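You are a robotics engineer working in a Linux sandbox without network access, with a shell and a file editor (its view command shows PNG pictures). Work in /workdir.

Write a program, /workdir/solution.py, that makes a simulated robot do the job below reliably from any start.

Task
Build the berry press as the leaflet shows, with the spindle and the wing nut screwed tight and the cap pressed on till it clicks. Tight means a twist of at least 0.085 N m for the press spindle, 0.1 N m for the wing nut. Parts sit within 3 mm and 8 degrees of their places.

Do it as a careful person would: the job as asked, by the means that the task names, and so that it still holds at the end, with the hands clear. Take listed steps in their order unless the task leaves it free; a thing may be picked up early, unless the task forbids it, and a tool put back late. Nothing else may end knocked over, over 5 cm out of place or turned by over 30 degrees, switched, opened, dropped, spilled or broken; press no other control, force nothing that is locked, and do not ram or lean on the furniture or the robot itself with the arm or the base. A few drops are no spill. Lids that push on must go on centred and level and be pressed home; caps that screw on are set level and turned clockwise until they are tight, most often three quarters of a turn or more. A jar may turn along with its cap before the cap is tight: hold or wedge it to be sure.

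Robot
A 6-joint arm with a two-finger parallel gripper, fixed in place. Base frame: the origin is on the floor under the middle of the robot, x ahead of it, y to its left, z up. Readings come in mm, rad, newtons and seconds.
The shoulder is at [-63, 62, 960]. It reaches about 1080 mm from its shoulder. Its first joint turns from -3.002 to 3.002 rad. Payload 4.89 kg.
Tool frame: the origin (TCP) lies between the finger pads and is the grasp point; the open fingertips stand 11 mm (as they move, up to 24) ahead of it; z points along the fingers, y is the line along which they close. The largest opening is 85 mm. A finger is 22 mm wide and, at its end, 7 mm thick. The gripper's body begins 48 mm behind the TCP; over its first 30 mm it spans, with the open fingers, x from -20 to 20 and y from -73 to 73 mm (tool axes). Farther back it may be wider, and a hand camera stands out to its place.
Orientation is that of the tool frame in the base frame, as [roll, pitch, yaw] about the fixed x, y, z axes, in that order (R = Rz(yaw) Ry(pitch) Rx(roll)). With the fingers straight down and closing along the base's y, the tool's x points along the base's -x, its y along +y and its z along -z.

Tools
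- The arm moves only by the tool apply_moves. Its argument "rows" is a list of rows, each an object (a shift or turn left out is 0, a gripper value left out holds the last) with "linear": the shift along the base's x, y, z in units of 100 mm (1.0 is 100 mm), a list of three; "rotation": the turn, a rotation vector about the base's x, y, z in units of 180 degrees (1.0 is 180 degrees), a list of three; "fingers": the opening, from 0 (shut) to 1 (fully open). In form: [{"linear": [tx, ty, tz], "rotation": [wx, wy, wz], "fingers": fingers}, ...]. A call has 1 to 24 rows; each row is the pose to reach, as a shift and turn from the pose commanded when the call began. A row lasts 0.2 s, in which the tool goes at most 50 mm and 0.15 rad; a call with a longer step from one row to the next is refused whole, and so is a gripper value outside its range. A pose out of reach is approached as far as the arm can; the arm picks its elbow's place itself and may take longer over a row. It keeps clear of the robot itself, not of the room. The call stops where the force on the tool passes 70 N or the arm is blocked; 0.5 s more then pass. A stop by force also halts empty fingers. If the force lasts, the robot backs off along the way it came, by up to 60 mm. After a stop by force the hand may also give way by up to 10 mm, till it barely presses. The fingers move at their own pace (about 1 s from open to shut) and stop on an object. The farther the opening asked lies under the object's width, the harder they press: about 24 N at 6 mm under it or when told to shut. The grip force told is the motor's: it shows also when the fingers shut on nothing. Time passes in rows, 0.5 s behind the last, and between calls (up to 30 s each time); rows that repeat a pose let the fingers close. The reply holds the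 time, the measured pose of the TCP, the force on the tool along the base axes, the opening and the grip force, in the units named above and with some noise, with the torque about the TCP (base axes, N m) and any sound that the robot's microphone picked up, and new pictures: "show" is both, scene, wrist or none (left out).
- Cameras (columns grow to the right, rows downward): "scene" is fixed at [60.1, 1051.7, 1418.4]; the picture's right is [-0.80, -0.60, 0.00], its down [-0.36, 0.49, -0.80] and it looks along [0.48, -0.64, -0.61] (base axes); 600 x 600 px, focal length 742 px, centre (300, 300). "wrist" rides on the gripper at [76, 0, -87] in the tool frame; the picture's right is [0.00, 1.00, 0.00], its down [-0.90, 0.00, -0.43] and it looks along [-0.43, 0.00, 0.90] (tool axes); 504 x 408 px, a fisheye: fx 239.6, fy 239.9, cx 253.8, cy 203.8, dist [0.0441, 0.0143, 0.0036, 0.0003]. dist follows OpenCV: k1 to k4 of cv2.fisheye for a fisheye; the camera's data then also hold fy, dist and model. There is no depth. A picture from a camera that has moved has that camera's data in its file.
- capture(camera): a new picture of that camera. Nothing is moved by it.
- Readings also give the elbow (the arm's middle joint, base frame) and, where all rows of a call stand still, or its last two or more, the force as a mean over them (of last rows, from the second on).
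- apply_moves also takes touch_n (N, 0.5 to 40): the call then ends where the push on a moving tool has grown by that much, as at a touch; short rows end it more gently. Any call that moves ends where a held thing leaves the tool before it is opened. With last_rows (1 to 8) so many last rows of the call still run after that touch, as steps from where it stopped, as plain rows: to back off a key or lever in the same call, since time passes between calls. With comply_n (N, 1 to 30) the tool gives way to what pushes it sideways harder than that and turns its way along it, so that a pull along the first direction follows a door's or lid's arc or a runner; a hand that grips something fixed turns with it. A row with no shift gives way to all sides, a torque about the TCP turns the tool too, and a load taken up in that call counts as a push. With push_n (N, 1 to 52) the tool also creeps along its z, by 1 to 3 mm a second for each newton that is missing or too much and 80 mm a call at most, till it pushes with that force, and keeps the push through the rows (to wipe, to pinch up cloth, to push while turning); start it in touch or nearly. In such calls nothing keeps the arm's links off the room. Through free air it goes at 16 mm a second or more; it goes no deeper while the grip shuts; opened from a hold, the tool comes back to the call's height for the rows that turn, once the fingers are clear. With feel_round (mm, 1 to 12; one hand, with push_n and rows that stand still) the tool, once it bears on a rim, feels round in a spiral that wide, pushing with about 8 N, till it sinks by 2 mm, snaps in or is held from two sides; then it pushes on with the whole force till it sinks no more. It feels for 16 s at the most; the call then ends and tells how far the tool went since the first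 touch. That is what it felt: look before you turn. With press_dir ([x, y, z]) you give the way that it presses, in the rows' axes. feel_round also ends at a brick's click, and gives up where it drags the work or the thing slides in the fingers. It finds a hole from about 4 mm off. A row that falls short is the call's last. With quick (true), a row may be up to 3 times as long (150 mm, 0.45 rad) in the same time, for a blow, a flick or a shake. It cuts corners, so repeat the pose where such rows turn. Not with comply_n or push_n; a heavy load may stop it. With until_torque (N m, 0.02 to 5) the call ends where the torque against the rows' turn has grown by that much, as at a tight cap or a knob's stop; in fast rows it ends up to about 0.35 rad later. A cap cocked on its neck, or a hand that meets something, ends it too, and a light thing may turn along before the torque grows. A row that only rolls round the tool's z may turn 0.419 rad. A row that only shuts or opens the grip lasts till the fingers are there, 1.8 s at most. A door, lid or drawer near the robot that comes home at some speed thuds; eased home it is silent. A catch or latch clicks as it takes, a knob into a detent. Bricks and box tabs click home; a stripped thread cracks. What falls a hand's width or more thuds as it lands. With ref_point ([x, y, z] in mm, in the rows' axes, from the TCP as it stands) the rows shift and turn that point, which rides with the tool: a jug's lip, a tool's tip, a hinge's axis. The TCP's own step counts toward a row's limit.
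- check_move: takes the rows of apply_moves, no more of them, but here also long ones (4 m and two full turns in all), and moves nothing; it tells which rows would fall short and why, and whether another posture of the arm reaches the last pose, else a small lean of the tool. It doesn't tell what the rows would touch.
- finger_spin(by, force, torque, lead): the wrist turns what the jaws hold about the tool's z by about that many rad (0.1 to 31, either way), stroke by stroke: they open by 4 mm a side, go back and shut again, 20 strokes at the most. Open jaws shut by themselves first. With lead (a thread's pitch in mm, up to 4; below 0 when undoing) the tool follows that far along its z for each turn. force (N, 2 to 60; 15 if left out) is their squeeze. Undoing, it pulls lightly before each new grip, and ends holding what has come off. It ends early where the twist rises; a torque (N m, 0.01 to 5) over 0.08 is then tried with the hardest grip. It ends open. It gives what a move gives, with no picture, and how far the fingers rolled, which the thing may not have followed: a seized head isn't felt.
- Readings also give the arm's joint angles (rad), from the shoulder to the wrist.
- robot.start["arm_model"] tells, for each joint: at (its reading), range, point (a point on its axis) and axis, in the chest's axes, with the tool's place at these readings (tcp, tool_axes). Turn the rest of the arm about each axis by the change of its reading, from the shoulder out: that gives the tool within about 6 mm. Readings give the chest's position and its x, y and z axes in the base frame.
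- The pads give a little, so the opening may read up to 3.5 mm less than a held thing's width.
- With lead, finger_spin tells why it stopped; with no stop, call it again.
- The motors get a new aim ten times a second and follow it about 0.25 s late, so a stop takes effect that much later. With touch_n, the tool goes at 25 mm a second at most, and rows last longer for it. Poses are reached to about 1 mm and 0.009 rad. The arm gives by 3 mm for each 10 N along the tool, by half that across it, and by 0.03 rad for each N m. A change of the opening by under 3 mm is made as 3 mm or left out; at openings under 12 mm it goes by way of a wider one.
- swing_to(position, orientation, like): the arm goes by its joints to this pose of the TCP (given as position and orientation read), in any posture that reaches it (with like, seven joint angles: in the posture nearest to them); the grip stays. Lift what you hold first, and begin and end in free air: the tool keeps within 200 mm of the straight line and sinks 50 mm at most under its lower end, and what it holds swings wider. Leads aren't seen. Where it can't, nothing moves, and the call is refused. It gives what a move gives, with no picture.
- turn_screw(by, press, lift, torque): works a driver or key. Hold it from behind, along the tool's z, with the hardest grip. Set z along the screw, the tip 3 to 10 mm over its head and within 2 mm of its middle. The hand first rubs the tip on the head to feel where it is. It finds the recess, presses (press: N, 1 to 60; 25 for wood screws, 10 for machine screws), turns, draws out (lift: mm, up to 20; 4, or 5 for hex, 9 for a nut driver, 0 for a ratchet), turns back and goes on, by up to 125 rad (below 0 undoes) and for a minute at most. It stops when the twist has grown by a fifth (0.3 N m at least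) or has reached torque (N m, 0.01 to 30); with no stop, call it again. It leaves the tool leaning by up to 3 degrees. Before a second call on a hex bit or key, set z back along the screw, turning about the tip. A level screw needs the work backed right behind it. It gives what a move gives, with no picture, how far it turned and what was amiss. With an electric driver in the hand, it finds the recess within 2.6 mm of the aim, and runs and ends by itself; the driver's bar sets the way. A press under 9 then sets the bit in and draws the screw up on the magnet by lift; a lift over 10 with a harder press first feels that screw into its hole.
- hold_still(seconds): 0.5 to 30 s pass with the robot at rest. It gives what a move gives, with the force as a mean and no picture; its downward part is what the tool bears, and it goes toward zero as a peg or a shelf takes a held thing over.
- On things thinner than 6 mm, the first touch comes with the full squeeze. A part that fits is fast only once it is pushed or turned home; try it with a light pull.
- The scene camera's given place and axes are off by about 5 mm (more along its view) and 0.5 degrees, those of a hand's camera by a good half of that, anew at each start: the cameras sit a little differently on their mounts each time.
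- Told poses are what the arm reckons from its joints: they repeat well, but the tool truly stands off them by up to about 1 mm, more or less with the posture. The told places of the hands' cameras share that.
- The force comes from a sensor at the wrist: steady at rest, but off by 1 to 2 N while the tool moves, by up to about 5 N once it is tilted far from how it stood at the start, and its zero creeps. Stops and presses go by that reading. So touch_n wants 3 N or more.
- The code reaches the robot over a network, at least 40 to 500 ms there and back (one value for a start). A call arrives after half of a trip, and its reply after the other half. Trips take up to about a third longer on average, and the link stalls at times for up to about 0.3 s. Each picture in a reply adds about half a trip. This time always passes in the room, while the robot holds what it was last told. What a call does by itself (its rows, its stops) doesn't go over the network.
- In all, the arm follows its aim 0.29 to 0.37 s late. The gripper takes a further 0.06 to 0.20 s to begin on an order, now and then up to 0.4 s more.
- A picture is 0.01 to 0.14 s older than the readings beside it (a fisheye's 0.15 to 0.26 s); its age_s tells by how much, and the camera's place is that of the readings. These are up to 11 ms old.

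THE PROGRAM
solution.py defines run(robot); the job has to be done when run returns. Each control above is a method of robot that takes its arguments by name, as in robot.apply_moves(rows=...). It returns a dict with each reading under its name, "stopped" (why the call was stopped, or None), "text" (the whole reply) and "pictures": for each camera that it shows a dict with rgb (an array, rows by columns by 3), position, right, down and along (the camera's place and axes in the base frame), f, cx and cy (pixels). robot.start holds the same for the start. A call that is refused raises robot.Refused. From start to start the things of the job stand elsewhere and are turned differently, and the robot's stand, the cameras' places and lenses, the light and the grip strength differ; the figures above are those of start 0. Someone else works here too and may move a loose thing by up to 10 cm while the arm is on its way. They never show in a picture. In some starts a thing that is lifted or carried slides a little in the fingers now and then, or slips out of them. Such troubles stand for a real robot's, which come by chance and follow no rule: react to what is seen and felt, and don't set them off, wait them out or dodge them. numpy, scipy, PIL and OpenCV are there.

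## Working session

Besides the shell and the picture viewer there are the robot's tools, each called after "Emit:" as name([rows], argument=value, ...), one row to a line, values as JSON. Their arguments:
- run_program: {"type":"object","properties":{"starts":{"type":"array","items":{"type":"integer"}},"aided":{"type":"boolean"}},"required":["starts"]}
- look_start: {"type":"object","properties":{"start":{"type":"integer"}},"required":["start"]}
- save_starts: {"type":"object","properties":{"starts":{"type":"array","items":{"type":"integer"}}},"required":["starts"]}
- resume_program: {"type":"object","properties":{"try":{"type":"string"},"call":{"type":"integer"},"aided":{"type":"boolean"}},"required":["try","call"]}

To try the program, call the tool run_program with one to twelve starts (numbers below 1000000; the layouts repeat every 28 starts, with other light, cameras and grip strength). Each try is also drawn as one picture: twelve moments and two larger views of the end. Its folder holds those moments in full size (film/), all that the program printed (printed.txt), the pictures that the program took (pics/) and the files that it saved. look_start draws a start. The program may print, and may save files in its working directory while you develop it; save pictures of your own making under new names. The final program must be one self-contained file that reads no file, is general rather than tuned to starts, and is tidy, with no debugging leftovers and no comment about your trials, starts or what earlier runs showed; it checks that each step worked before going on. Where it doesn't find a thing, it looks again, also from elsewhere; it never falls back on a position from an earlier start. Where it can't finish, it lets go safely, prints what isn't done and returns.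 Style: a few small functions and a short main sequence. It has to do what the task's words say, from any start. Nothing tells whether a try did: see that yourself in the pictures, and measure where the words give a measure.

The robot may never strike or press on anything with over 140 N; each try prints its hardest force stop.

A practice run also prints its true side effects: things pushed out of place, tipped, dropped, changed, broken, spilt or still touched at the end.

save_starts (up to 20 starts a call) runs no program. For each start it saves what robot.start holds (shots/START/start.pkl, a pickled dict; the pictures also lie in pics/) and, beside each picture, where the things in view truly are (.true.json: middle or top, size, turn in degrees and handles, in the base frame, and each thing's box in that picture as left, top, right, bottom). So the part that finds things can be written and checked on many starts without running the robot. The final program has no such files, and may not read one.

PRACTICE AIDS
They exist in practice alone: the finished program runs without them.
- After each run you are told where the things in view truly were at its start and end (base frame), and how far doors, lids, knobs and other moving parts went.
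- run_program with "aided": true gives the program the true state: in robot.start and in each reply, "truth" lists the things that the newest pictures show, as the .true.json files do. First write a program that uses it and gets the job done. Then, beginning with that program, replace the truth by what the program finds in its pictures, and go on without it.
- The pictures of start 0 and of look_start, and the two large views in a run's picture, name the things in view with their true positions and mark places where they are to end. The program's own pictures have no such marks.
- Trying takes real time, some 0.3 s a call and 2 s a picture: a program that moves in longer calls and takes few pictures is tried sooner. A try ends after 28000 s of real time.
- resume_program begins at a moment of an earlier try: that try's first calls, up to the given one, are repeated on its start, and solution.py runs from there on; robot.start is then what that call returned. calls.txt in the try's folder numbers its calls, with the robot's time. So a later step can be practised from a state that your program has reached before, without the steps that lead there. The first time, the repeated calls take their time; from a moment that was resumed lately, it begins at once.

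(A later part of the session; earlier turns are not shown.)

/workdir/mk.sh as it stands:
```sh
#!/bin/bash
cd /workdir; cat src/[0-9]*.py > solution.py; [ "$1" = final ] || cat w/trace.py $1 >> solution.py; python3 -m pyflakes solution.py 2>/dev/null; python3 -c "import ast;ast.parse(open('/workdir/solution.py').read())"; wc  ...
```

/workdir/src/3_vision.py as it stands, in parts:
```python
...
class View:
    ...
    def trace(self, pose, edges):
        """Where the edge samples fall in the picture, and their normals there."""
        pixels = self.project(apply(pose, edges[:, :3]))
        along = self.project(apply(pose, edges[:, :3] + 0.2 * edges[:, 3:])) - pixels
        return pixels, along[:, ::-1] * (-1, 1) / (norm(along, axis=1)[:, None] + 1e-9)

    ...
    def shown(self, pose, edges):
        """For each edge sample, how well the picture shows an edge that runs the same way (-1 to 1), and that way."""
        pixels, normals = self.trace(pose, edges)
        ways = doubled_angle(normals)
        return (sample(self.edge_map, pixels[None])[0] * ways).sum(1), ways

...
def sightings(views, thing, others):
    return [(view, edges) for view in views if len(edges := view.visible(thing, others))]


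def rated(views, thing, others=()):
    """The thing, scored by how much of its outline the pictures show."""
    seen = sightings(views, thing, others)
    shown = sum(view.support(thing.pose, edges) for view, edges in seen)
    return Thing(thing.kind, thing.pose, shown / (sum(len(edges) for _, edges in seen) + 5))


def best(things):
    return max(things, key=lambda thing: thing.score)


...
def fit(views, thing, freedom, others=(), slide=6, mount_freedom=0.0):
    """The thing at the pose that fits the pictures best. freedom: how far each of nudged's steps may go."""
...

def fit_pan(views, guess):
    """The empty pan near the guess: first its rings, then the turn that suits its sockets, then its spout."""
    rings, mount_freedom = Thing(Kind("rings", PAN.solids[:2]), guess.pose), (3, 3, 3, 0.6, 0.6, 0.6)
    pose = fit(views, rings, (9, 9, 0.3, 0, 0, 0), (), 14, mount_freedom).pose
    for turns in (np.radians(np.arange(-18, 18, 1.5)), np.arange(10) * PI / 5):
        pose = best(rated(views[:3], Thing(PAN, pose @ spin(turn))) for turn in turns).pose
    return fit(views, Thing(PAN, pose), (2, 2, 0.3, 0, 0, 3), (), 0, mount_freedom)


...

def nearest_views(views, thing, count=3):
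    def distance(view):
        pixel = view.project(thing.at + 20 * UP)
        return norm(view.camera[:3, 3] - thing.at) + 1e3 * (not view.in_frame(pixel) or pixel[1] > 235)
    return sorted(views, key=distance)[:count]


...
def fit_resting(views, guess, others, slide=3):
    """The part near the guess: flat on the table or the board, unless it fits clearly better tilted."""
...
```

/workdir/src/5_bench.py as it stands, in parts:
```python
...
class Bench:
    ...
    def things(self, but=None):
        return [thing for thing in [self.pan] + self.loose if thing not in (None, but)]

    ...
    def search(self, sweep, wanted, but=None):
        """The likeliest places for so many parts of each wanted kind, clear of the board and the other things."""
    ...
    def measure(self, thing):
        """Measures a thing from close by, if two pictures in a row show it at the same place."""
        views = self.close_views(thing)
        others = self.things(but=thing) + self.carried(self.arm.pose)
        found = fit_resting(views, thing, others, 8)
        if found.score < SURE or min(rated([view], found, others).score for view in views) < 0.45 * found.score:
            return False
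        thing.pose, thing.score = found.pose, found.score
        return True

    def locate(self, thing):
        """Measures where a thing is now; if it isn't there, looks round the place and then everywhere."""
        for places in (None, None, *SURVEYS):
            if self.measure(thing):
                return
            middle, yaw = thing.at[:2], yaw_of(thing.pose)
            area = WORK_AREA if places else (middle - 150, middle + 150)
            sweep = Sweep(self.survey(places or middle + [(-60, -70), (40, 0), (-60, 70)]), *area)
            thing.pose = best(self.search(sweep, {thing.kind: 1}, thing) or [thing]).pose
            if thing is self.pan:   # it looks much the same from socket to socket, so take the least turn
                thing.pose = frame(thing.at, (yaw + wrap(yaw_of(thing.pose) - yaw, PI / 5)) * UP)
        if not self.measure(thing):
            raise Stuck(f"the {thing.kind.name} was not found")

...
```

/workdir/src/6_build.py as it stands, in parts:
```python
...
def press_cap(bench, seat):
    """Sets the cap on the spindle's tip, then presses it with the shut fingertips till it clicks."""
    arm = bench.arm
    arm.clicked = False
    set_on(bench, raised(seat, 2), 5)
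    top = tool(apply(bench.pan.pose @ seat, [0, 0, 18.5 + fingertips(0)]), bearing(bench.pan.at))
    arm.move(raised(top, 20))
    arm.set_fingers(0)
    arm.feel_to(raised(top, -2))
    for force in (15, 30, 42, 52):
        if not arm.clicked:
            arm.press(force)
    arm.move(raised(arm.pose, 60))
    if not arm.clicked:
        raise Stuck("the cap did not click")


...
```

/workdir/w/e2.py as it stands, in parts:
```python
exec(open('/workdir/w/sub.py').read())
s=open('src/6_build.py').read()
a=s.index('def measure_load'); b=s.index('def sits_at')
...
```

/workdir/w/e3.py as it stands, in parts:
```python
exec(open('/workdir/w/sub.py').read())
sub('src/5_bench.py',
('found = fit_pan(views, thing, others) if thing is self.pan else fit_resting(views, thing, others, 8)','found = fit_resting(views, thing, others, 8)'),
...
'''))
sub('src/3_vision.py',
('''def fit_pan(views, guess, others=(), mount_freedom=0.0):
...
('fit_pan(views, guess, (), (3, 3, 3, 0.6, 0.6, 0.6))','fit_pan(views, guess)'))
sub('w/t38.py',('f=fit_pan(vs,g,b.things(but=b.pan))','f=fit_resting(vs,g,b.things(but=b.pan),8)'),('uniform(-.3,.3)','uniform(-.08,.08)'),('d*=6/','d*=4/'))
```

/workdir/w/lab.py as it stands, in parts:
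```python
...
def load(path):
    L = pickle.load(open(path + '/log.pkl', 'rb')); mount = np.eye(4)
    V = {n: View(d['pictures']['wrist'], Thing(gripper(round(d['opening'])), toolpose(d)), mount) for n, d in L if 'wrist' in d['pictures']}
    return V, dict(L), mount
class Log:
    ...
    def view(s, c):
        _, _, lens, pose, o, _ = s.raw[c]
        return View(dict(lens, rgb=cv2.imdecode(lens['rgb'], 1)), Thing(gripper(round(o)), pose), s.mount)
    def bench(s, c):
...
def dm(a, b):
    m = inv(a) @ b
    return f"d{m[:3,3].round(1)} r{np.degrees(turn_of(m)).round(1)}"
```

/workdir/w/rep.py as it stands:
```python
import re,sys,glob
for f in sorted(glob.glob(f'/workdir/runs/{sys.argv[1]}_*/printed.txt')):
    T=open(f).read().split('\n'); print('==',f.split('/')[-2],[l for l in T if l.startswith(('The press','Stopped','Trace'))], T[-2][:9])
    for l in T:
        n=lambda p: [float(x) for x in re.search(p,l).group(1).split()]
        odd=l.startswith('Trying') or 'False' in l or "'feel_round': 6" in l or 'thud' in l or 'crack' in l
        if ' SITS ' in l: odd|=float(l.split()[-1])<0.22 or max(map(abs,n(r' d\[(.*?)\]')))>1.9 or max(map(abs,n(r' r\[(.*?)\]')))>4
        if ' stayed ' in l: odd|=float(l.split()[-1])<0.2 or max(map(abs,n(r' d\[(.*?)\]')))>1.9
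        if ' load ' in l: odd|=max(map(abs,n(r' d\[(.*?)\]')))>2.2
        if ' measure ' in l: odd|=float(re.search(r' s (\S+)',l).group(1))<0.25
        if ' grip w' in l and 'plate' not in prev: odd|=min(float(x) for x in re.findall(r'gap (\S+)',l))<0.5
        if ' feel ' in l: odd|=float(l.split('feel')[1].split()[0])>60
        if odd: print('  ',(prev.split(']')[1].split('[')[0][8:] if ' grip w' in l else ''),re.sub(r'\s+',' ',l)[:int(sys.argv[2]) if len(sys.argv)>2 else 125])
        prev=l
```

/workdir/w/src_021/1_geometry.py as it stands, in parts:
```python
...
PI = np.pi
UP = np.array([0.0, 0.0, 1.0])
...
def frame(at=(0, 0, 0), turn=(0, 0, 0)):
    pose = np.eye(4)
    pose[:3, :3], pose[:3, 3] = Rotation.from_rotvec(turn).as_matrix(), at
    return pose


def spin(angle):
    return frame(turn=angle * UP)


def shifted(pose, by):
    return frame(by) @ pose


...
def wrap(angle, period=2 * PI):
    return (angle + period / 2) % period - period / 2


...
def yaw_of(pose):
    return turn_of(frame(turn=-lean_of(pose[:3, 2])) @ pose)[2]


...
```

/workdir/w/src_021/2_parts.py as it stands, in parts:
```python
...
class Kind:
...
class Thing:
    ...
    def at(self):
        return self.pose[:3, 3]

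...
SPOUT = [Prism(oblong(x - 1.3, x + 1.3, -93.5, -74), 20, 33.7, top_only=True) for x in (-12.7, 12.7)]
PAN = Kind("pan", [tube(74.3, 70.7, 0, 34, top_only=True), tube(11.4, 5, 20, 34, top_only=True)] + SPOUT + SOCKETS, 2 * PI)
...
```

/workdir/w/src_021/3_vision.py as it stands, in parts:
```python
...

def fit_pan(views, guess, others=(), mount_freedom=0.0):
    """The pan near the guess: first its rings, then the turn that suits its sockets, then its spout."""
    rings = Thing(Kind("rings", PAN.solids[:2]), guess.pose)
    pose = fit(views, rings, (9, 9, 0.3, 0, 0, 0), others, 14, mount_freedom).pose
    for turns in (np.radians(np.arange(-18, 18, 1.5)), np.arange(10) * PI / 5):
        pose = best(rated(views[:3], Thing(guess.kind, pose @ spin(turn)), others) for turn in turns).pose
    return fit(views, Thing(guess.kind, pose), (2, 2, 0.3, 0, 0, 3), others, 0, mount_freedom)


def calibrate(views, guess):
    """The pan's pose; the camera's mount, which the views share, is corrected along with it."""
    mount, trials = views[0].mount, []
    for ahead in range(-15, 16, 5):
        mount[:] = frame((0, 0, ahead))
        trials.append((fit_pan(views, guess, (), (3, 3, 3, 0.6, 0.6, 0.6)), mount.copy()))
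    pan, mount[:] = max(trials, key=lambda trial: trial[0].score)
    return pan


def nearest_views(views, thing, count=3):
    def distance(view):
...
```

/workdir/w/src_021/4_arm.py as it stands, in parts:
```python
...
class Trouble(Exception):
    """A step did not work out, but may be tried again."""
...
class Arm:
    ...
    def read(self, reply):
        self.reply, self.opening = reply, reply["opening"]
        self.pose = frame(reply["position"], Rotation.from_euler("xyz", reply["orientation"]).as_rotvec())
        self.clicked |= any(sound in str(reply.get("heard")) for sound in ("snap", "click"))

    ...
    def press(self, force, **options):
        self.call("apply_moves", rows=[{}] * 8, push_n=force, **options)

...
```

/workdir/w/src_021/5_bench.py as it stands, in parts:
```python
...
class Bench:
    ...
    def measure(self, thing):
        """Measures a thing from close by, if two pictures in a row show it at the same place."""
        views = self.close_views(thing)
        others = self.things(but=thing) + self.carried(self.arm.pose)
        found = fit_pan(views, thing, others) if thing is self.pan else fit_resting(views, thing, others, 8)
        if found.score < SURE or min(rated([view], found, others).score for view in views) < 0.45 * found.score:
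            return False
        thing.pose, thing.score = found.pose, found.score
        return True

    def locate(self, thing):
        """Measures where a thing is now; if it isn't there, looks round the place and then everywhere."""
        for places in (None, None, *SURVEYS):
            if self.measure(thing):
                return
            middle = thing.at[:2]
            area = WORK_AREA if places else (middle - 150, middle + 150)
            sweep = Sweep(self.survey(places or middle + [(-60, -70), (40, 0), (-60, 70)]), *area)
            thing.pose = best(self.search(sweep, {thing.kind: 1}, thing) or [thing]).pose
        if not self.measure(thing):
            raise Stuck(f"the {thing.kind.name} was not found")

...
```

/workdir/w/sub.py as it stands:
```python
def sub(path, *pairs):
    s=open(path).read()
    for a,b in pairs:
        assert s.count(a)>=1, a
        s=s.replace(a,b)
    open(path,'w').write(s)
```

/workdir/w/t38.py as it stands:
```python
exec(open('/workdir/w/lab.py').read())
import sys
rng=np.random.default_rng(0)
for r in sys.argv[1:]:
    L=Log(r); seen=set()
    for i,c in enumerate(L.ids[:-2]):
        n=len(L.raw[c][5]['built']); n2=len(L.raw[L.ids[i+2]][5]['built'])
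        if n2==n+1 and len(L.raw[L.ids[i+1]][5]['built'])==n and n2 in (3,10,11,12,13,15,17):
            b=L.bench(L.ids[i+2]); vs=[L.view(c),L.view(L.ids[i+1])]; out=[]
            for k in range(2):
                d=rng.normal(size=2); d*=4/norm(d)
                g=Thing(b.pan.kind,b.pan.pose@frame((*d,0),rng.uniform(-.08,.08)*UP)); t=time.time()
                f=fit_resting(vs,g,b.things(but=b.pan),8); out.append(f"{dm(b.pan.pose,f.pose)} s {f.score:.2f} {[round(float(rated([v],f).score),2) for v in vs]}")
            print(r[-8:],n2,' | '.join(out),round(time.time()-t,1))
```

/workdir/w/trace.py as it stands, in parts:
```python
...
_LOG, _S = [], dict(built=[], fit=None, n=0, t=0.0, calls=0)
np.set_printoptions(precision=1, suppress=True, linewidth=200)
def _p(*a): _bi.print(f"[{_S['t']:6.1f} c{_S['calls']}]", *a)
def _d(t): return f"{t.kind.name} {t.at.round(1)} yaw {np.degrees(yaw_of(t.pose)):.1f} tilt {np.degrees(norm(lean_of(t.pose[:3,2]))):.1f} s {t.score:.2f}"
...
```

```bash
cd /workdir && cat > w/e4.py <<'E'
exec(open('/workdir/w/sub.py').read())
sub('src/5_bench.py',
('found = fit_resting(views, thing, others, 8)','found = fit_pan(views, thing, others) if thing is self.pan else fit_resting(views, thing, others, 8)'),
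('middle, yaw = thing.at[:2], yaw_of(thing.pose)','middle = thing.at[:2]'),
('''            thing.pose = best(self.search(sweep, {thing.kind: 1}, thing) or [thing]).pose
            if thing is self.pan:   # it looks much the same from socket to socket, so take the least turn
                thing.pose = frame(thing.at, (yaw + wrap(yaw_of(thing.pose) - yaw, PI / 5)) * UP)
''','''            found = best(self.search(sweep, {thing.kind: 1}, thing) or [thing])
            thing.pose = shifted(thing.pose, (found.at - thing.at) * (1, 1, 0)) if thing is self.pan else found.pose
'''))
s=open('src/3_vision.py').read()
a=s.index('def fit_pan'); b=s.index('def nearest_views')
s=s[:a]+'''def fit_pan(views, guess, others=(), mount_freedom=0.0):
    """The pan near the guess: first its place, then the least turn that suits its sockets."""
    outline = Kind("rings", PAN.solids[:2]) if guess.kind is PAN else guess.kind
    pose = fit(views, Thing(outline, guess.pose), (9, 9, 0.3, 0, 0, 0), others, 14, mount_freedom).pose
    turns = np.radians(np.arange(-18, 18, 1.5))
    turned = best(rated(views[:3], Thing(guess.kind, pose @ spin(turn)), others) for turn in turns)
    return fit(views, turned, (2, 2, 0.3, 0, 0, 3), others, 0, mount_freedom)


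def calibrate(views, guess):
    """The empty pan's pose, its spout included; the camera's mount, which the views share, is corrected with it."""
    mount, trials = views[0].mount, []
    for ahead in range(-15, 16, 5):
        mount[:] = frame((0, 0, ahead))
        trials.append((fit_pan(views, guess, (), (3, 3, 3, 0.6, 0.6, 0.6)), mount.copy()))
    pan, mount[:] = max(trials, key=lambda trial: trial[0].score)
    return best(rated(views, Thing(PAN, pan.pose @ spin(k * PI / 5))) for k in range(10))


'''+s[b:]
open('src/3_vision.py','w').write(s)
sub('w/t38.py',('f=fit_resting(vs,g,b.things(but=b.pan),8)','f=fit_pan(vs,g,b.things(but=b.pan))'),('uniform(-.08,.08)','uniform(-.2,.2)'),('(3,10,11,12,13,15,17)','(1,5,10,11,13,15,17)'))
E
python3 w/e4.py; cat > w/t39.py <<'E'
exec(open('/workdir/w/lab.py').read())
import sys
for r in sys.argv[1:]:
    L=Log(r); b=L.bench(L.ids[18]); ref=L.mount.copy(); vs=[L.view(c) for c in L.ids[11:16]]
    g=Thing(PAN,b.pan.pose@frame((3,-3,0),2.0*UP)); f=calibrate(vs,g)
    sc=sorted(round(float(rated(vs,Thing(PAN,f.pose@spin(k*PI/5))).score),3) for k in range(10))
    print(r[-8:],dm(b.pan.pose,f.pose),dm(ref,L.mount),sc[-3:])
E
(python3 w/t38.py 021_start26 > w/o1.txt 2>&1; python3 w/t39.py 021_start{22,26,3} 020_start{20,10,4} >> w/o1.txt 2>&1) &  (python3 w/t38.py 021_start15 > w/o2.txt 2>&1;  python3 w/t39.py 021_start{8,15,21} 020_start{11,19} >> w/o2.txt 2>&1); wait; cat w/o1.txt w/o2.txt | tr -s ' '
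```

```text
_start26 1 d[ 0.2 0.1 -0.1] r[0. 0. 0.] s 0.54 [0.55, 0.52] | d[ 0.2 0.1 -0.1] r[0. 0. 0.] s 0.54 [0.55, 0.52] 0.9
_start26 5 d[ 0.2 -0.1 -0. ] r[0. 0. 0.] s 0.44 [0.46, 0.41] | d[ 0.2 -0.1 -0. ] r[0. 0. 0.] s 0.44 [0.46, 0.41] 1.5
_start26 10 d[0.3 0. 0.1] r[ 0. 0. -0.] s 0.41 [0.41, 0.4] | d[0.3 0. 0. ] r[ 0. 0. -0.] s 0.41 [0.41, 0.4] 2.2
_start26 11 d[0.4 0.1 0.1] r[ 0. 0. -0.1] s 0.41 [0.44, 0.37] | d[0.4 0.1 0.1] r[ 0. 0. -0.] s 0.41 [0.44, 0.37] 6.9
_start26 13 d[ 0.2 -0.1 0.1] r[ 0. 0. -0.2] s 0.39 [0.41, 0.37] | d[ 0.1 -0.1 0.1] r[ 0. 0. -0.1] s 0.39 [0.41, 0.37] 7.9
_start26 15 d[ 0.1 -0.2 0.1] r[ 0. 0. -0.2] s 0.37 [0.37, 0.37] | d[ 0.1 -0.1 0.1] r[ 0. 0. -0.1] s 0.37 [0.37, 0.38] 8.3
_start26 17 d[-0.3 -0.3 0.1] r[ 0. 0. -0.] s 0.31 [0.29, 0.32] | d[-0.3 -0.3 0.1] r[0. 0. 0.1] s 0.30 [0.29, 0.31] 10.1
_start22 d[-0. -0. 0.1] r[ 0. 0. -0.] d[-0. 0.1 -0. ] r[0. 0. 0.] [0.544, 0.547, 0.561]
_start26 d[ 0. -0. -0.2] r[ 0. 0. -0.] d[ 0. -0.2 0.1] r[-0. -0. 0.] [0.533, 0.536, 0.55]
1_start3 d[-0. 0. -0.3] r[ 0. 0. -0.] d[-0.1 -0.4 0.2] r[-0.1 0. 0. ] [0.552, 0.554, 0.575]
_start20 d[ 0. -0. -0.2] r[ 0. 0. -0.] d[ 0. -0.2 0.1] r[-0. 0. -0.] [0.549, 0.55, 0.572]
_start10 d[-0. 0. -0.] r[ 0. 0. -0.1] d[ 0.2 -0. 0.1] r[-0. -0.1 0. ] [0.541, 0.545, 0.569]
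0_start4 d[-0. -0. -0.] r[ 0. 0. -0.] d[-0. -0. -0.] r[-0. 0. 0.] [0.438, 0.444, 0.462]
_start15 1 d[ 0.2 -0.1 -0.2] r[ 0. 0. -0.] s 0.58 [0.57, 0.58] | d[ 0.2 -0.1 -0.2] r[0. 0. 0.] s 0.58 [0.57, 0.58] 0.9
_start15 5 d[-0. -0. -0.2] r[0. 0. 0.] s 0.48 [0.46, 0.49] | d[-0.1 -0. -0.1] r[0. 0. 0.1] s 0.48 [0.46, 0.49] 1.5
_start15 10 d[ 0.3 -0.1 -0.1] r[0. 0. 0.] s 0.41 [0.41, 0.41] | d[ 0.3 -0.1 -0.1] r[0. 0. 0.] s 0.41 [0.41, 0.41] 2.2
_start15 11 d[ 0.2 -0. -0.1] r[ 0. 0. -0.] s 0.43 [0.43, 0.43] | d[ 0.2 -0. -0.1] r[ 0. 0. -0.] s 0.43 [0.43, 0.43] 7.3
_start15 13 d[ 0. -0.5 -0. ] r[0. 0. 0.1] s 0.38 [0.39, 0.37] | d[ 0. -0.5 -0. ] r[0. 0. 0.1] s 0.38 [0.39, 0.37] 7.9
_start15 15 d[ 0.1 -0.5 0.1] r[0. 0. 0.1] s 0.38 [0.38, 0.39] | d[ 0.1 -0.5 0.1] r[0. 0. 0.1] s 0.39 [0.38, 0.39] 8.7
_start15 17 d[ 0.2 -1. 0.1] r[ 0. 0. -0.1] s 0.29 [0.27, 0.31] | d[ 0.2 -1. 0.1] r[ 0. 0. -0.1] s 0.29 [0.28, 0.31] 10.2
1_start8 d[-0. -0. -0.2] r[ 0. 0. -0.1] d[ 0.1 -0.7 0.2] r[-0.2 -0. 0. ] [0.569, 0.575, 0.599]
_start15 d[ 0. 0. -0.1] r[ 0. 0. -0.] d[ 0. -0.1 0.1] r[-0. -0. 0.] [0.582, 0.59, 0.608]
_start21 d[-0. -0. -0.1] r[ 0. 0. -0.1] d[-0.4 -1. 0.1] r[-0.2 0.1 0.1] [0.577, 0.579, 0.606]
_start11 d[ 0. -0. -0.] r[0. 0. 0.1] d[0. 0.1 0. ] r[ 0. 0. -0.] [0.509, 0.509, 0.536]
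_start19 d[ 0. -0. -0.2] r[0. 0. 0.] d[-0. -0.2 0.2] r[-0. 0. 0.] [0.546, 0.553, 0.573]
```

```bash
cd /workdir && cat > w/t40.py <<'E'
exec(open('/workdir/w/lab.py').read())
import sys
K=Kind("spout",SPOUT)
for r in sys.argv[1:]:
    L=Log(r); b=L.bench(L.ids[18]); vs=[L.view(c) for c in L.ids[11:16]]; P=b.pan.pose
    sc=[sum(v.shown(T,e)[0].sum() for v,e in sightings(vs,Thing(K,T),())) for T in (P@spin(k*PI/5) for k in range(10))]
    s2=[rated(vs,Thing(K,T)).score for T in (P@spin(k*PI/5) for k in range(10))]
    print(r[-8:],np.round(sc),np.round(s2,2))
E
python3 w/t40.py 021_start{22,26,3,8,15,21} 020_start{20,10,4,11,19}
```

```text
_start22 [ 70.   2.  -1.  -1.   4.  -4.  -3. -17. -12.  -1.] [ 0.37 -0.08 -0.11 -0.09 -0.05 -0.1  -0.1  -0.21 -0.17 -0.08]
_start26 [61. -6. -3.  2. -2. -2. -5.  8.  7.  2.] [ 0.31 -0.13 -0.1  -0.05 -0.08 -0.06 -0.1   0.01 -0.02 -0.07]
1_start3 [ 81.  -8.   1.   5.   2. -23.  -7.  -4.  -4.  -7.] [ 0.39 -0.13 -0.07 -0.04 -0.08 -0.28 -0.15 -0.1  -0.08 -0.11]
1_start8 [ 88.  -5.  -7.  -7.   4.  13.   5. -11. -11.  -1.] [ 0.46 -0.1  -0.13 -0.13 -0.04  0.02 -0.06 -0.2  -0.17 -0.07]
_start15 [75.  5. -2. -3. -1.  1. -3. -7. -8. -2.] [ 0.39 -0.06 -0.11 -0.11 -0.09 -0.07 -0.08 -0.13 -0.13 -0.09]
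_start21 [ 82.  -3.   4.   5.  -2. -19.  -5.  -6.  -3.  -6.] [ 0.44 -0.1  -0.05 -0.04 -0.11 -0.23 -0.12 -0.11 -0.07 -0.1 ]
_start20 [58. -3. -4. -4. -3. -7.  1. -3.  9.  7.] [ 0.29 -0.11 -0.1  -0.11 -0.08 -0.11 -0.06 -0.09  0.   -0.02]
_start10 [ 78. -12.   7.   9.   3. -13.  -6.   2.  -1.  -6.] [ 0.39 -0.15 -0.03 -0.03 -0.08 -0.21 -0.13 -0.04 -0.07 -0.12]
0_start4 [ 57.  -4.  -0.   5.  -6. -23.  -9. -13. -12. -14.] [ 0.28 -0.13 -0.08 -0.03 -0.12 -0.27 -0.15 -0.14 -0.13 -0.17]
_start11 [ 77.  -9.   8.   7.   1. -16.  -9.  -0.  -2.  -8.] [ 0.4  -0.15 -0.02 -0.03 -0.09 -0.22 -0.15 -0.06 -0.07 -0.13]
_start19 [ 79.  -2.  -2.  -8. -13.  -3.   4.   5.  -3.  -8.] [ 0.44 -0.08 -0.08 -0.11 -0.17 -0.1  -0.06 -0.03 -0.09 -0.15]
```

```bash
cd /workdir && python3 - <<'E'
exec(open('/workdir/w/sub.py').read())
sub('src/3_vision.py',('''    return best(rated(views, Thing(PAN, pan.pose @ spin(k * PI / 5))) for k in range(10))
''','''    spout = best(rated(views, Thing(Kind("spout", SPOUT), pan.pose @ spin(k * PI / 5))) for k in range(10))
    return Thing(PAN, spout.pose, pan.score)
'''))
E
cat > w/faults.py <<'E'
_lu0, _seen = line_up, []
def line_up(bench, seat, period):
    name = bench.load.kind.name; _seen.append(name); n = _seen.count(name)
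    if (name, n) in (('stave', 5), ('block', 2)):
        bench.pan.pose = shifted(bench.pan.pose, (20, -60, 0) if n == 5 else (-30, 25, 0)); _p('FAULT pan shifted False')
    if (name, n) == ('spindle', 2):
        seat = seat @ frame((5, 0, 0)); _p('FAULT spindle aside False')
    goal = _lu0(bench, seat, period)
    if n == 1 or (name, n) == ('stave', 8): raise Trouble('FAULT ' + name)
    return goal
E
./mk.sh w/faults.py; sed -i 's/as_taken[^,)]*//' w/mock.py; sed -n 50,70p w/mock.py
```

```text
1228 solution.py
    Bench.measure=measure; Bench.has_stayed=lambda *a: True
    G=globals(); G['measure_load']=lambda l,v: l.pose
    def sits(b,part,seat): b.close_views(Thing(part.kind,b.pan.pose@seat)); return True
    G['sits_at']=sits
    def cg(b,part,seat):
        r=CG(b,part,seat); robot.width=r[2]; grips.append(f"{part.kind.name[:2]}{r[2]:.0f}/{np.degrees(norm(lean_of(-r[0][:3,2]))):.0f}/{b.gaps(r[0],r[2]+SLACK,10,part).min():.0f}"); return r
    G['choose_grip']=cg
    def tr(b,*a):
        robot.check=True; TR(b,*a); robot.check=False
    Bench.travel=tr
    t0=time.time(); run(robot); print(s,'t',round(robot.t),'calls',robot.calls,'cpu',round(time.time()-t0),'stretch',robot.worst,'roll',round(robot.roll,2),'gap',robot.gap,'\n   ',' '.join(grips))
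CG,TR=choose_grip,Bench.travel
for s in sys.argv[1:]: go(int(s))
```

Emit:
run_program(starts=[22,2,23], aided=true)

```text
start 22: the program ran to its end; ended at 1608 s after 742 calls; force stops 0; side effects: none; picture: runs/022_start22/film.png
truly, at the start (base frame, mm): iron press pan middle [362.0, 542.0, 769.0], turned 13.0 degrees; oak stave middle [325.0, 850.0, 785.0], turned 0.0 degrees; oak stave middle [325.0, 805.0, 785.0], turned 0.0 degrees; oak stave middle [325.0, 760.0, 785.0], turned 0.0 degrees; oak stave middle [325.0, 715.0, 785.0], turned 0.0 degrees; oak stave middle [325.0, 670.0, 785.0], turned 0.0 degrees; oak stave middle [385.0, 850.0, 785.0], turned 0.0 degrees; oak stave middle [385.0, 805.0, 785.0], turned 0.0 degrees; oak stave middle [385.0, 760.0, 785.0], turned 0.0 degrees; oak stave middle [385.0, 715.0, 785.0], turned 0.0 degrees; oak stave middle [385.0, 670.0, 785.0], turned 0.0 degrees; steel hoop middle [495.0, 760.0, 757.0], turned -90.0 degrees; pressing plate middle [505.0, 260.0, 783.0], turned -90.0 degrees; pressing block middle [400.0, 355.0, 757.0], turned -90.0 degrees; pressing block middle [300.0, 369.0, 757.0], turned 1.0 degrees; thrust washer middle [425.0, 95.0, 744.0], turned -87.0 degrees
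truly, at the end (base frame, mm): iron press pan middle [363.0, 543.0, 769.0], turned 13.0 degrees; oak stave middle [364.0, 601.0, 809.0], turned -5.0 degrees; oak stave middle [329.0, 517.0, 809.0], turned 139.0 degrees; oak stave middle [392.0, 590.0, 809.0], turned 139.0 degrees; oak stave middle [313.0, 542.0, 809.0], turned 103.0 degrees; oak stave middle [405.0, 534.0, 809.0], turned 67.0 degrees; oak stave middle [408.0, 564.0, 809.0], turned 103.0 degrees; oak stave middle [316.0, 572.0, 809.0], turned 67.0 degrees; oak stave middle [386.0, 511.0, 809.0], turned 31.0 degrees; oak stave middle [335.0, 595.0, 809.0], turned -149.0 degrees; oak stave middle [356.0, 505.0, 809.0], turned -5.0 degrees; steel hoop middle [361.0, 554.0, 835.0], turned 13.0 degrees; pressing plate middle [361.0, 552.0, 817.0], turned -47.0 degrees; pressing block middle [361.0, 553.0, 857.0], turned 13.0 degrees; pressing block middle [361.0, 553.0, 871.0], turned 103.0 degrees; thrust washer middle [360.0, 553.0, 882.0], turned -10.0 degrees
 c675]    call apply_moves {'until_torque': 0.18} stopped: stopped in row 5: the torque grew by the amount asked; the commanded pose is now the measured one heard: None [359.9, 553.8, 912.8] F [-0.1, -2.5, 0.5] T [0.33, -0.06, -0.09] o 25.2 []
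[1495.3 c682]   SITS wing nut True d[0.  0.2 0.7] r[-0.6  0.3  0.6] s 0.38
[1502.4 c686] measure True 0.55 cap [363.6  82.5 750.4] yaw 47.1 tilt 90.0 s 0.55 d[ 0.1 -0.2  0.2] r[-0.9  0.   0. ] [0.44, 0.57]
[1502.4 c686]   grip w 21.6 yaw 47 lean 50 gap 2.8 | yaw -30 lean 40 gap 3.1 |
[1507.7 c688]   stayed cap True d[-0.   0.2  0.4] r[-0.4  0.   0. ] s 0.57
[1510.4 c689]   feel -0.2  [-0.2  0.2] F [2.1, 2.2, 2.4] o 35.3
[1520.5 c693]   feel 3.8 touch [ 0.5 -0.3] F [-0.9, -4.1, 1.9] o 21.6
[1529.5 c699] measure True 0.66 cap [373.6 195.5 749.8] yaw 0.0 tilt 0.0 s 0.66 d[-2.1 -0.1 -1. ] r[ 0.   0.1 29.9] [0.62, 0.64]
[1529.5 c699]   grip w 21.6 yaw 0 lean 0 gap 7.0 | yaw 43 lean 0 gap 8.2 |
[1532.5 c701]   stayed cap True d[-0.1 -0.1  0. ] r[0. 0. 0.] s 0.58
[1535.2 c702]   feel 0.1  [0.4 0.2] F [0.5, -1.7, 0.9] o 35.5
[1541.7 c706]   stayed pan True d[0.3 0.1 0. ] r[ 0.   0.  -0.1] s 0.27
Trying again: FAULT cap.
[1550.8 c710]   feel 2.9 touch [0.5 0.1] F [0.1, -1.6, 1.2] o 22.1
[1560.0 c716] measure True 0.26 pan [360.1 553.7 751. ] yaw 13.0 tilt 0.0 s 0.26 d[0.3 0.5 0.1] r[ 0.   0.  -0.1] [0.28, 0.24]
[1570.6 c720] measure True 0.66 cap [374.4 196.3 749.7] yaw 0.0 tilt 0.0 s 0.66 d[0.2 0.4 0. ] r[-0.   0.3  0. ] [0.61, 0.64]
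[1570.6 c720]   grip w 21.6 yaw 30 lean 0 gap 6.9 | yaw 43 lean 0 gap 8.2 |
[1574.0 c722]   stayed cap True d[-0.3 -0.1  0. ] r[0. 0. 0.] s 0.58
[1576.5 c723]   feel 0.3  [0.2 0. ] F [-0.4, -0.9, 1.4] o 35.5
[1583.2 c727]   stayed pan True d[-0.1 -0.2  0. ] r[0.  0.  0.1] s 0.27
[1586.7 c729]   feel 9.2 touch [0.5 0.5] F [-0.4, -1.7, 1.1] o 22.1
[1589.0 c730]    call apply_moves {'push_n': 10, 'press_dir': [0, 0, -1]} stopped: None heard: None [360.4, 553.5, 935.3] F [-0.4, -2.1, 0.5] T [0.16, 0.02, 0.04] o 21.6 []
[1596.4 c735]   feel 4.9 touch [0.5 0.1] F [-0.1, -1.4, -0.2] o 0.0
[1598.7 c736]    call apply_moves {'push_n': 15} stopped: None heard: None [361.1, 554.3, 949.0] F [-1.2, -3.1, 14.8] T [0.16, 0.03, 0.03] o 0.0 []
[1601.0 c737]    call apply_moves {'push_n': 30} stopped: None heard: snap [360.7, 553.7, 947.8] F [-3.7, -5.6, 30.2] T [0.12, 0.02, 0.03] o 0.0 []
[1607.9 c742]   SITS cap True d[-0.5 -0.2 -0.7] r[-0.9  0.6 -0. ] s 0.42
The press is built.
[1607.9 c742] cpu 112 views 201

start 2: the program ran to its end; ended at 1578 s after 721 calls; force stops 0; side effects: none; picture: runs/022_start2/film.png
truly, at the start (base frame, mm): iron press pan middle [539.0, 530.0, 769.0], turned -60.0 degrees; oak stave middle [475.0, 850.0, 785.0], turned 0.0 degrees; oak stave middle [475.0, 805.0, 785.0], turned 0.0 degrees; oak stave middle [475.0, 760.0, 785.0], turned 0.0 degrees; oak stave middle [475.0, 715.0, 785.0], turned 0.0 degrees; oak stave middle [475.0, 670.0, 785.0], turned 0.0 degrees; oak stave middle [535.0, 850.0, 785.0], turned 0.0 degrees; oak stave middle [535.0, 805.0, 785.0], turned 0.0 degrees; oak stave middle [535.0, 760.0, 785.0], turned 0.0 degrees; oak stave middle [535.0, 715.0, 785.0], turned 0.0 degrees; oak stave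 middle [535.0, 670.0, 785.0], turned 0.0 degrees; steel hoop middle [645.0, 760.0, 757.0], turned -90.0 degrees; pressing plate middle [628.0, 125.0, 779.0], turned -80.0 degrees; pressing block middle [550.0, 355.0, 757.0], turned -90.0 degrees; pressing block middle [445.0, 359.0, 757.0], turned -133.0 degrees; thrust washer middle [436.0, 296.0, 754.0], turned 14.0 degrees
truly, at the end (base frame, mm): iron press pan middle [539.0, 530.0, 769.0], turned -60.0 degrees; oak stave middle [595.0, 546.0, 809.0], turned -78.0 degrees; oak stave middle [503.0, 555.0, 809.0], turned -114.0 degrees; oak stave middle [592.0, 516.0, 809.0], turned 66.0 degrees; oak stave middle [523.0, 578.0, 809.0], turned 30.0 degrees; oak stave middle [543.0, 487.0, 809.0], turned -6.0 degrees; oak stave middle [572.0, 494.0, 809.0], turned 30.0 degrees; oak stave middle [553.0, 584.0, 809.0], turned -6.0 degrees; oak stave middle [515.0, 499.0, 809.0], turned -42.0 degrees; oak stave middle [580.0, 572.0, 809.0], turned 138.0 degrees; oak stave middle [500.0, 525.0, 809.0], turned 102.0 degrees; steel hoop middle [547.0, 536.0, 835.0], turned 120.0 degrees; pressing plate middle [548.0, 535.0, 817.0], turned -17.0 degrees; pressing block middle [547.0, 535.0, 857.0], turned -60.0 degrees; pressing block middle [547.0, 535.0, 871.0], turned -150.0 degrees; thrust washer middle [548.0, 536.0, 882.0], turned 45.0 degrees
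': 10, 'press_dir': [0, 0, -1]} stopped: None heard: None [548.2, 535.1, 920.4] F [0.4, -4.0, 8.9] T [0.07, 0.03, 0.04] o 26.0 []
[1351.0 c596]    call apply_moves {'push_n': 5} stopped: None heard: None [547.7, 535.4, 919.5] F [1.1, -2.7, 4.7] T [0.1, 0.05, 0.04] o 26.0 []
[1353.1 c597]    call apply_moves {'touch_n': 10.7} stopped: stopped in row 8: the force on the tool changed by as much as was asked; the commanded pose now lies on the row's line, as far along as the tool got heard: None [547.8, 535.3, 919.5] F [0.4, -1.8, -1.1] T [0.08, 0.08, 0.01] o 26.0 []
[1483.5 c669]    call apply_moves {'until_torque': 0.18} stopped: stopped in row 4: the torque grew by the amount asked; the commanded pose is now the measured one heard: None [547.8, 535.7, 911.1] F [1.1, -1.4, 1.4] T [0.11, 0.15, -0.1] o 25.2 []
[1493.2 c676]   SITS wing nut True d[-0.2 -0.4  0.2] r[-0.4 -0.  -1.8] s 0.35
[1500.5 c680] measure True 0.66 cap [493.4 154.7 749.7] yaw 0.0 tilt 0.0 s 0.66 d[ 0.1  0.4 -0.2] r[0. 0. 0.] [0.66, 0.59]
[1500.5 c680]   grip w 21.6 yaw 0 lean 0 gap 7.0 | yaw 30 lean 0 gap 8.2 |
[1503.8 c682]   stayed cap True d[-0.1 -0.3  0. ] r[0. 0. 0.] s 0.59
[1506.5 c683]   feel -0.5  [0.1 0.4] F [0.4, -0.7, 0.7] o 35.9
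[1513.5 c687]   stayed pan True d[-0.1 -0.3  0. ] r[ 0.  0. -0.] s 0.29
Trying again: FAULT cap.
[1523.0 c691]   feel 3.2 touch [0.3 0.1] F [1.1, -0.3, 1.6] o 21.6
[1532.9 c697] measure True 0.28 pan [547.5 536.1 749.7] yaw -59.8 tilt 0.0 s 0.28 d[-0.2  0.2  0. ] r[ 0.   0.  -0.1] [0.3, 0.27]
[1543.5 c701] measure True 0.62 cap [493.9 155.7 749.7] yaw -0.0 tilt 0.0 s 0.62 d[ 0.2  0.5 -0.2] r[ 0.2  0.  -0.3] [0.63, 0.56]
[1543.5 c701]   grip w 21.6 yaw 30 lean 0 gap 7.0 | yaw 30 lean 0 gap 8.2 |
[1547.2 c703]   stayed cap True d[-0.1 -0.   0. ] r[0. 0. 0.] s 0.56
[1549.8 c704]   feel -0.2  [-0.3 -0.6] F [0.9, -0.7, 1.2] o 35.3
[1556.8 c708]   stayed pan True d[ 0.4 -0.4  0. ] r[0.  0.  0.1] s 0.27
[1560.4 c710]   feel 9.3 touch [-0.1 -0.2] F [1.1, -1.2, 0.4] o 22.1
[1562.8 c711]    call apply_moves {'push_n': 10, 'press_dir': [0, 0, -1]} stopped: None heard: None [547.4, 535.5, 933.7] F [0.6, -2.0, 8.7] T [0.0, 0.07, 0.02] o 22.1 []
[1564.3 c712]    call apply_moves {} stopped: None heard: snap [547.3, 535.5, 933.9] F [0.6, -0.4, 0.4] T [0.07, 0.06, 0.02] o 35.9 []
[1570.7 c716]   feel 5.4 touch [ 0.3 -0.8] F [1.0, -0.5, 1.0] o 0.0
[1577.5 c721]   SITS cap True d[-0.2 -0.2  0.9] r[-1.1 -0.3  0. ] s 0.54
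The press is built.
[1577.5 c721] cpu 112 views 203

start 23: the program ran to its end; ended at 1720 s after 720 calls; force stops 0; side effects: none; picture: runs/022_start23/film.png
truly, at the start (base frame, mm): iron press pan middle [381.0, 435.0, 769.0], turned -141.0 degrees; oak stave middle [375.0, 750.0, 785.0], turned 0.0 degrees; oak stave middle [375.0, 705.0, 785.0], turned 0.0 degrees; oak stave middle [375.0, 660.0, 785.0], turned 0.0 degrees; oak stave middle [375.0, 615.0, 785.0], turned 0.0 degrees; oak stave middle [375.0, 570.0, 785.0], turned 0.0 degrees; oak stave middle [435.0, 750.0, 785.0], turned 0.0 degrees; oak stave middle [435.0, 705.0, 785.0], turned 0.0 degrees; oak stave middle [435.0, 660.0, 785.0], turned 0.0 degrees; oak stave middle [435.0, 615.0, 785.0], turned 0.0 degrees; oak stave middle [435.0, 570.0, 785.0], turned 0.0 degrees; steel hoop middle [545.0, 660.0, 757.0], turned -90.0 degrees; pressing plate middle [509.0, 10.0, 778.0], turned 60.0 degrees; pressing block middle [450.0, 255.0, 757.0], turned -90.0 degrees; pressing block middle [380.0, 255.0, 757.0], turned -90.0 degrees; thrust washer middle [422.0, -19.0, 744.0], turned 177.0 degrees
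truly, at the end (base frame, mm): iron press pan middle [381.0, 435.0, 769.0], turned -142.0 degrees; oak stave middle [405.0, 382.0, 809.0], turned 20.0 degrees; oak stave middle [401.0, 474.0, 809.0], turned -16.0 degrees; oak stave middle [375.0, 381.0, 809.0], turned -16.0 degrees; oak stave middle [426.0, 458.0, 809.0], turned -52.0 degrees; oak stave middle [340.0, 426.0, 809.0], turned 92.0 degrees; oak stave middle [350.0, 397.0, 809.0], turned 128.0 degrees; oak stave middle [437.0, 429.0, 809.0], turned 93.0 degrees; oak stave middle [347.0, 454.0, 809.0], turned 56.0 degrees; oak stave middle [429.0, 400.0, 809.0], turned -123.0 degrees; oak stave middle [371.0, 473.0, 809.0], turned 20.0 degrees; steel hoop middle [389.0, 428.0, 835.0], turned 39.0 degrees; pressing plate middle [388.0, 427.0, 817.0], turned 98.0 degrees; pressing block middle [388.0, 427.0, 857.0], turned 38.0 degrees; pressing block middle [388.0, 426.0, 871.0], turned 128.0 degrees; thrust washer middle [388.0, 427.0, 882.0], turned -145.0 degrees
s {'push_n': 5} stopped: None heard: None [388.0, 426.6, 920.2] F [-3.2, -2.9, 3.6] T [0.09, 0.04, 0.01] o 26.0 []
[1468.3 c594]    call apply_moves {'touch_n': 9.6} stopped: stopped in row 7: the force on the tool changed by as much as was asked; the commanded pose now lies on the row's line, as far along as the tool got heard: None [388.0, 426.6, 920.2] F [-0.9, -1.7, -1.0] T [0.11, 0.07, -0.02] o 26.0 []
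[1613.1 c666]    call apply_moves {'until_torque': 0.18} stopped: stopped in row 6: the torque grew by the amount asked; the commanded pose is now the measured one heard: None [388.8, 427.6, 911.7] F [1.9, 2.6, 0.1] T [0.05, -0.04, -0.16] o 25.6 []
[1623.2 c673]   SITS wing nut True d[ 0.1  0.2 -0.2] r[0.4 0.5 0.4] s 0.37
[1630.6 c677] measure True 0.69 cap [372.4 140.8 749.8] yaw 0.0 tilt 0.0 s 0.69 d[ 0.4 -0.2  0. ] r[0. 0. 0.] [0.64, 0.67]
[1630.6 c677]   grip w 21.6 yaw 0 lean 0 gap 7.0 | yaw 39 lean 0 gap 8.2 |
[1634.4 c679]   stayed cap True d[ 0.1 -0.1  0. ] r[0. 0. 0.] s 0.63
[1637.7 c680]   feel 0.1  [0. 0.] F [0.7, -0.5, 0.4] o 35.6
[1644.9 c684]   stayed pan True d[-0.3 -0.   0. ] r[ 0.   0.  -0.2] s 0.33
Trying again: FAULT cap.
[1655.2 c688]   feel 3.0 touch [ 0.2 -0.3] F [0.7, -0.4, 0.9] o 21.6
[1665.4 c694] measure True 0.29 pan [389.2 427.4 750.2] yaw -141.4 tilt 0.0 s 0.29 d[-0.7 -0.1  0. ] r[ 0.  0. -0.] [0.31, 0.28]
[1677.0 c698] measure True 0.69 cap [372.4 140.5 749.8] yaw 0.0 tilt 0.0 s 0.69 d[-0.1  0.   0. ] r[ 0.1 -0.1  0.3] [0.65, 0.67]
[1677.0 c698]   grip w 21.6 yaw 30 lean 0 gap 7.1 | yaw 39 lean 0 gap 8.2 |
[1680.9 c700]   stayed cap True d[ 0.2 -0.1  0. ] r[0. 0. 0.] s 0.64
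[1684.1 c701]   feel -0.0  [0.3 0.4] F [0.8, -0.3, 0.0] o 35.6
[1691.1 c705]   stayed pan True d[0.4 0.1 0. ] r[0.  0.  0.1] s 0.32
[1695.2 c707]   feel 9.4 touch [ 0.3 -0.1] F [0.2, -0.6, -0.1] o 22.0
[1697.7 c708]    call apply_moves {'push_n': 10, 'press_dir': [0, 0, -1]} stopped: None heard: None [389.3, 427.3, 936.2] F [0.5, -0.5, 0.1] T [0.06, 0.11, -0.02] o 22.0 []
[1706.3 c713]   feel 5.0 touch [-0.2  0.1] F [1.2, -0.5, 1.0] o 0.0
[1708.9 c714]    call apply_moves {'push_n': 15} stopped: None heard: None [389.4, 428.0, 948.5] F [-0.7, -1.7, 14.4] T [0.02, 0.23, -0.02] o 0.0 []
[1711.4 c715]    call apply_moves {'push_n': 30} stopped: None heard: snap [389.0, 427.9, 947.2] F [-4.0, -4.1, 30.5] T [-0.1, 0.29, -0.02] o 0.0 []
[1719.2 c720]   SITS cap True d[ 0.9 -0.2  0.9] r[ 0.3 -0.3  0. ] s 0.42
The press is built.
[1719.2 c720] cpu 112 views 198
```

```bash
cd /workdir && cp -r src w/src_022; python3 w/rep.py 022 | grep -v "Trying again: FAULT"; for s in 22 2 23; do awk '/FAULT spindle aside/{f=1} f{print} /finger_spin/{if(f)exit}' runs/022_start$s/printed.txt | grep "feel\|touch_n\|push_n\|SITS" | sed 's/stopped in row \([0-9]*\):.*heard/row \1/' | cut -c1-170; echo; done; grep "wing nut" -A1 runs/022_start22/printed.txt | grep "grip\|measure" | cut -c1-150;  grep -h "snap" runs/02[012]*/printed.txt | grep -v "push_n': 30" | cut -c1-200
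```

```text
== 022_start2 ['The press is built.'] [1577.5 c
    [ 266.8 c125] FAULT pan shifted False
    [ 272.0 c127] stayed pan False d[ -1.5 -11. 0. ] r[0. 0. 0.6] s -0.00
    [ 278.1 c131] measure False 0.00 pan [567.6 475.4 749.4] yaw -59.8 tilt 0.0 s 0.59 d[-0. 0. 0.] r[0. 0. 0.] []
    [ 731.6 c361] FAULT spindle aside False
    [1068.2 c451] stayed block False d[ 0.9 -0.1 0. ] r[ 0. 0. -0.3] s 0.01
    Trying again: the block has moved.
    [1078.5 c457] measure False 0.01 block [549.1 355.5 749.9] yaw 90.8 tilt 0.0 s 0.58 d[-0. -0. 0.] r[ 0. 0. -0.] []
    [1103.7 c472] FAULT pan shifted False
    [1107.2 c474] stayed pan False d[ 2.7 -6.7 0. ] r[0. 0. 0.4] s 0.00
    [1114.0 c478] measure False 0.04 pan [517.6 560.5 749.6] yaw -59.8 tilt 0.0 s 0.36 d[-0. -0. 0.] r[0. 0. 0.] []
== 022_start22 ['The press is built.'] [1607.9 c
    [ 251.3 c121] FAULT pan shifted False
    [ 255.3 c123] stayed pan False d[0.3 7.7 0. ] r[0. 0. 0.9] s -0.03
    [ 262.0 c127] measure False 0.01 pan [379.4 492.5 750.2] yaw 13.1 tilt 0.0 s 0.61 d[0. 0. 0.] r[0. 0. 0.] []
    [ 732.2 c366] FAULT spindle aside False
    [1077.1 c463] FAULT pan shifted False
    [1081.9 c465] stayed pan False d[-0.6 -6.4 0. ] r[ 0. 0. -0.6] s 0.02
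    [1087.4 c469] measure False 0.03 pan [330.1 577.8 750.7] yaw 13.1 tilt 0.0 s 0.35 d[0. 0. 0.] r[0. 0. 0.] []
== 022_start23 ['The press is built.'] [1719.2 c
    [ 290.8 c122] FAULT pan shifted False
    [ 294.6 c124] stayed pan False d[ 8.3 -4.3 0. ] r[0. 0. 0.9] s -0.01
    [ 301.8 c128] measure False 0.01 pan [407.9 366.8 749.7] yaw -141.7 tilt 0.0 s 0.58 d[ 0. -0. 0.] r[ 0. 0. -0.] []
    [ 786.2 c357] FAULT spindle aside False
    [1107.8 c433] load block d[-0.1 0.2 -3.8] tilt 0
    [1151.5 c452] FAULT pan shifted False
    [1158.5 c455] stayed pan False d[0.3 2.2 0. ] r[ 0. 0. -0.2] s 0.01
    [1164.2 c459] measure False 0.06 pan [358.5 452.2 750. ] yaw -141.4 tilt 0.0 s 0.38 d[0. 0. 0.] r[0. 0. 0.] []
    [1245.2 c494] load block d[-0.8 -0.3 -3.2] tilt 0
[ 745.9 c371]   feel 4.3 touch [0.5 0. ] F [0.3, -0.6, 0.9] o 13.9
[ 751.4 c372]    call apply_moves {'push_n': 5} stopped: None heard: None [355.9, 556.1, 909.6] F [-0.4, -0.8, 3.5] T [0.15, 0.02, 0.02] o 13.9 []
[ 754.1 c373]    call apply_moves {'touch_n': 9.5} stopped: None heard: None [355.8, 555.8, 918.1] F [0.1, -1.2, -0.6] T [0.2, 0.01, 0.01] o 13.9 []
[ 768.3 c378]   feel 2.7 touch [-1.  -1.1] F [-1.7, -2.9, -0.1] o 13.9
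[ 773.8 c379]    call apply_moves {'push_n': 5} stopped: None heard: None [359.7, 552.3, 907.4] F [-3.2, -4.5, 2.9] T [0.14, -0.13, 0.04] o 13.9 []
[ 775.9 c380]    call apply_moves {'touch_n': 8.9} stopped: row 7: None [359.7, 552.2, 907.4] F [-1.1, -1.9, -3.6] T [0.11, -0.05, 0.02] o 13.9 []

[ 744.2 c365]   feel 5.4 touch [-0.   0.1] F [0.4, -1.1, 0.3] o 14.1
[ 749.8 c366]    call apply_moves {'push_n': 5} stopped: None heard: None [545.3, 539.7, 909.6] F [1.0, -1.2, 3.7] T [0.16, -0.22, 0.01] o 14.1 []
[ 752.5 c367]    call apply_moves {'touch_n': 9.7} stopped: None heard: None [544.9, 539.7, 917.3] F [0.2, -1.2, -2.1] T [0.2, 0.0, 0.0] o 14.1 []
[ 766.8 c372]   feel 4.4 touch [-0.1  0.4] F [0.5, -0.9, -2.2] o 14.1
[ 772.4 c373]    call apply_moves {'push_n': 5} stopped: None heard: None [548.0, 535.1, 907.9] F [-1.9, 0.2, 2.8] T [0.18, 0.06, 0.03] o 14.1 []
[ 774.7 c374]    call apply_moves {'touch_n': 8.8} stopped: row 9: None [547.9, 535.1, 907.9] F [0.0, -0.6, -3.8] T [0.19, 0.07, 0.0] o 14.1 []

[ 800.8 c362]   feel 5.2 touch [0.5 0.2] F [0.7, -0.1, -0.2] o 14.0
[ 806.5 c363]    call apply_moves {'push_n': 5} stopped: None heard: None [385.2, 431.8, 909.1] F [1.4, 1.5, 2.4] T [0.06, 0.11, -0.02] o 14.0 []
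[ 809.5 c364]    call apply_moves {'touch_n': 8.4} stopped: None heard: None [385.2, 431.7, 917.3] F [1.2, 0.0, -1.9] T [-0.02, 0.18, -0.03] o 14.0 []
[ 824.7 c369]   feel 3.9 touch [0.3 1.2] F [0.6, -0.2, -2.7] o 14.0
[ 830.5 c370]    call apply_moves {'push_n': 5} stopped: None heard: None [387.6, 427.0, 907.3] F [1.3, -3.5, 4.4] T [0.03, 0.15, 0.01] o 14.0 []
[ 832.8 c371]    call apply_moves {'touch_n': 10.4} stopped: row 8: None [387.6, 426.9, 907.4] F [0.6, -0.7, -4.4] T [0.01, 0.1, -0.02] o 14.0 []

[1260.4 c558] measure True 0.13 wing nut [307.1 139.  746.3] yaw 108.5 tilt 14.1 s 0.50 d[ 0.2 -1.3  1. ] r[-0.5 -3.6 -1.5] [0.47, 0.51]
[1260.4 c558]   grip w 26 yaw -70 lean 48 gap 4.5 | yaw -0 lean 34 gap 3.0 |
[1286.8 c571] measure True 0.44 wing nut [324.9 195.1 750.2] yaw -179.2 tilt 0.0 s 0.44 d[ 0.2 -0.8  0.9] r[-0.2 -0.2  0.6] [0.48, 0.38]
[1286.8 c571]   grip w 26 yaw 1 lean 0 gap 3.4 | yaw 13 lean 0 gap 6.0 |
[1331.3 c592] measure True 0.46 wing nut [324.9 195.7 750.2] yaw -179.2 tilt 0.0 s 0.46 d[ 0.5 -0.5  0.2] r[-0.1 -0.5  0.1] [0.41, 0.49]
[1331.3 c592]   grip w 26 yaw 1 lean 0 gap 3.3 | yaw 13 lean 0 gap 6.0 |
[1502.4 c686] measure True 0.55 cap [363.6  82.5 750.4] yaw 47.1 tilt 90.0 s 0.55 d[ 0.1 -0.2  0.2] r[-0.9  0.   0. ] [0.44, 0.57]
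[1564.3 c712]    call apply_moves {} stopped: None heard: snap [547.3, 535.5, 933.9] F [0.6, -0.4, 0.4] T [0.07, 0.06, 0.02] o 35.9 []
```

```bash
cd /workdir && python3 - <<'E'
exec(open('/workdir/w/sub.py').read())
sub('src/6_build.py',('''        if not arm.clicked:
            arm.press(force)''','''        if force <= 30 or not arm.clicked:
            arm.press(force)'''))
sub('w/trace.py',('''def _p(*a): _bi.print(f"[{_S['t']:6.1f} c{_S['calls']}]", *a)''','''_TF = open('trace.txt', 'w')
def _p(*a): _bi.print(f"[{_S['t']:6.1f} c{_S['calls']}]", *a, file=_TF, flush=True)
def print(*a): _bi.print(*a); _bi.print(*a, file=_TF, flush=True)'''))
sub('w/rep.py',('/printed.txt','/trace.txt'))
E
./mk.sh
```

```text
1220 solution.py
```

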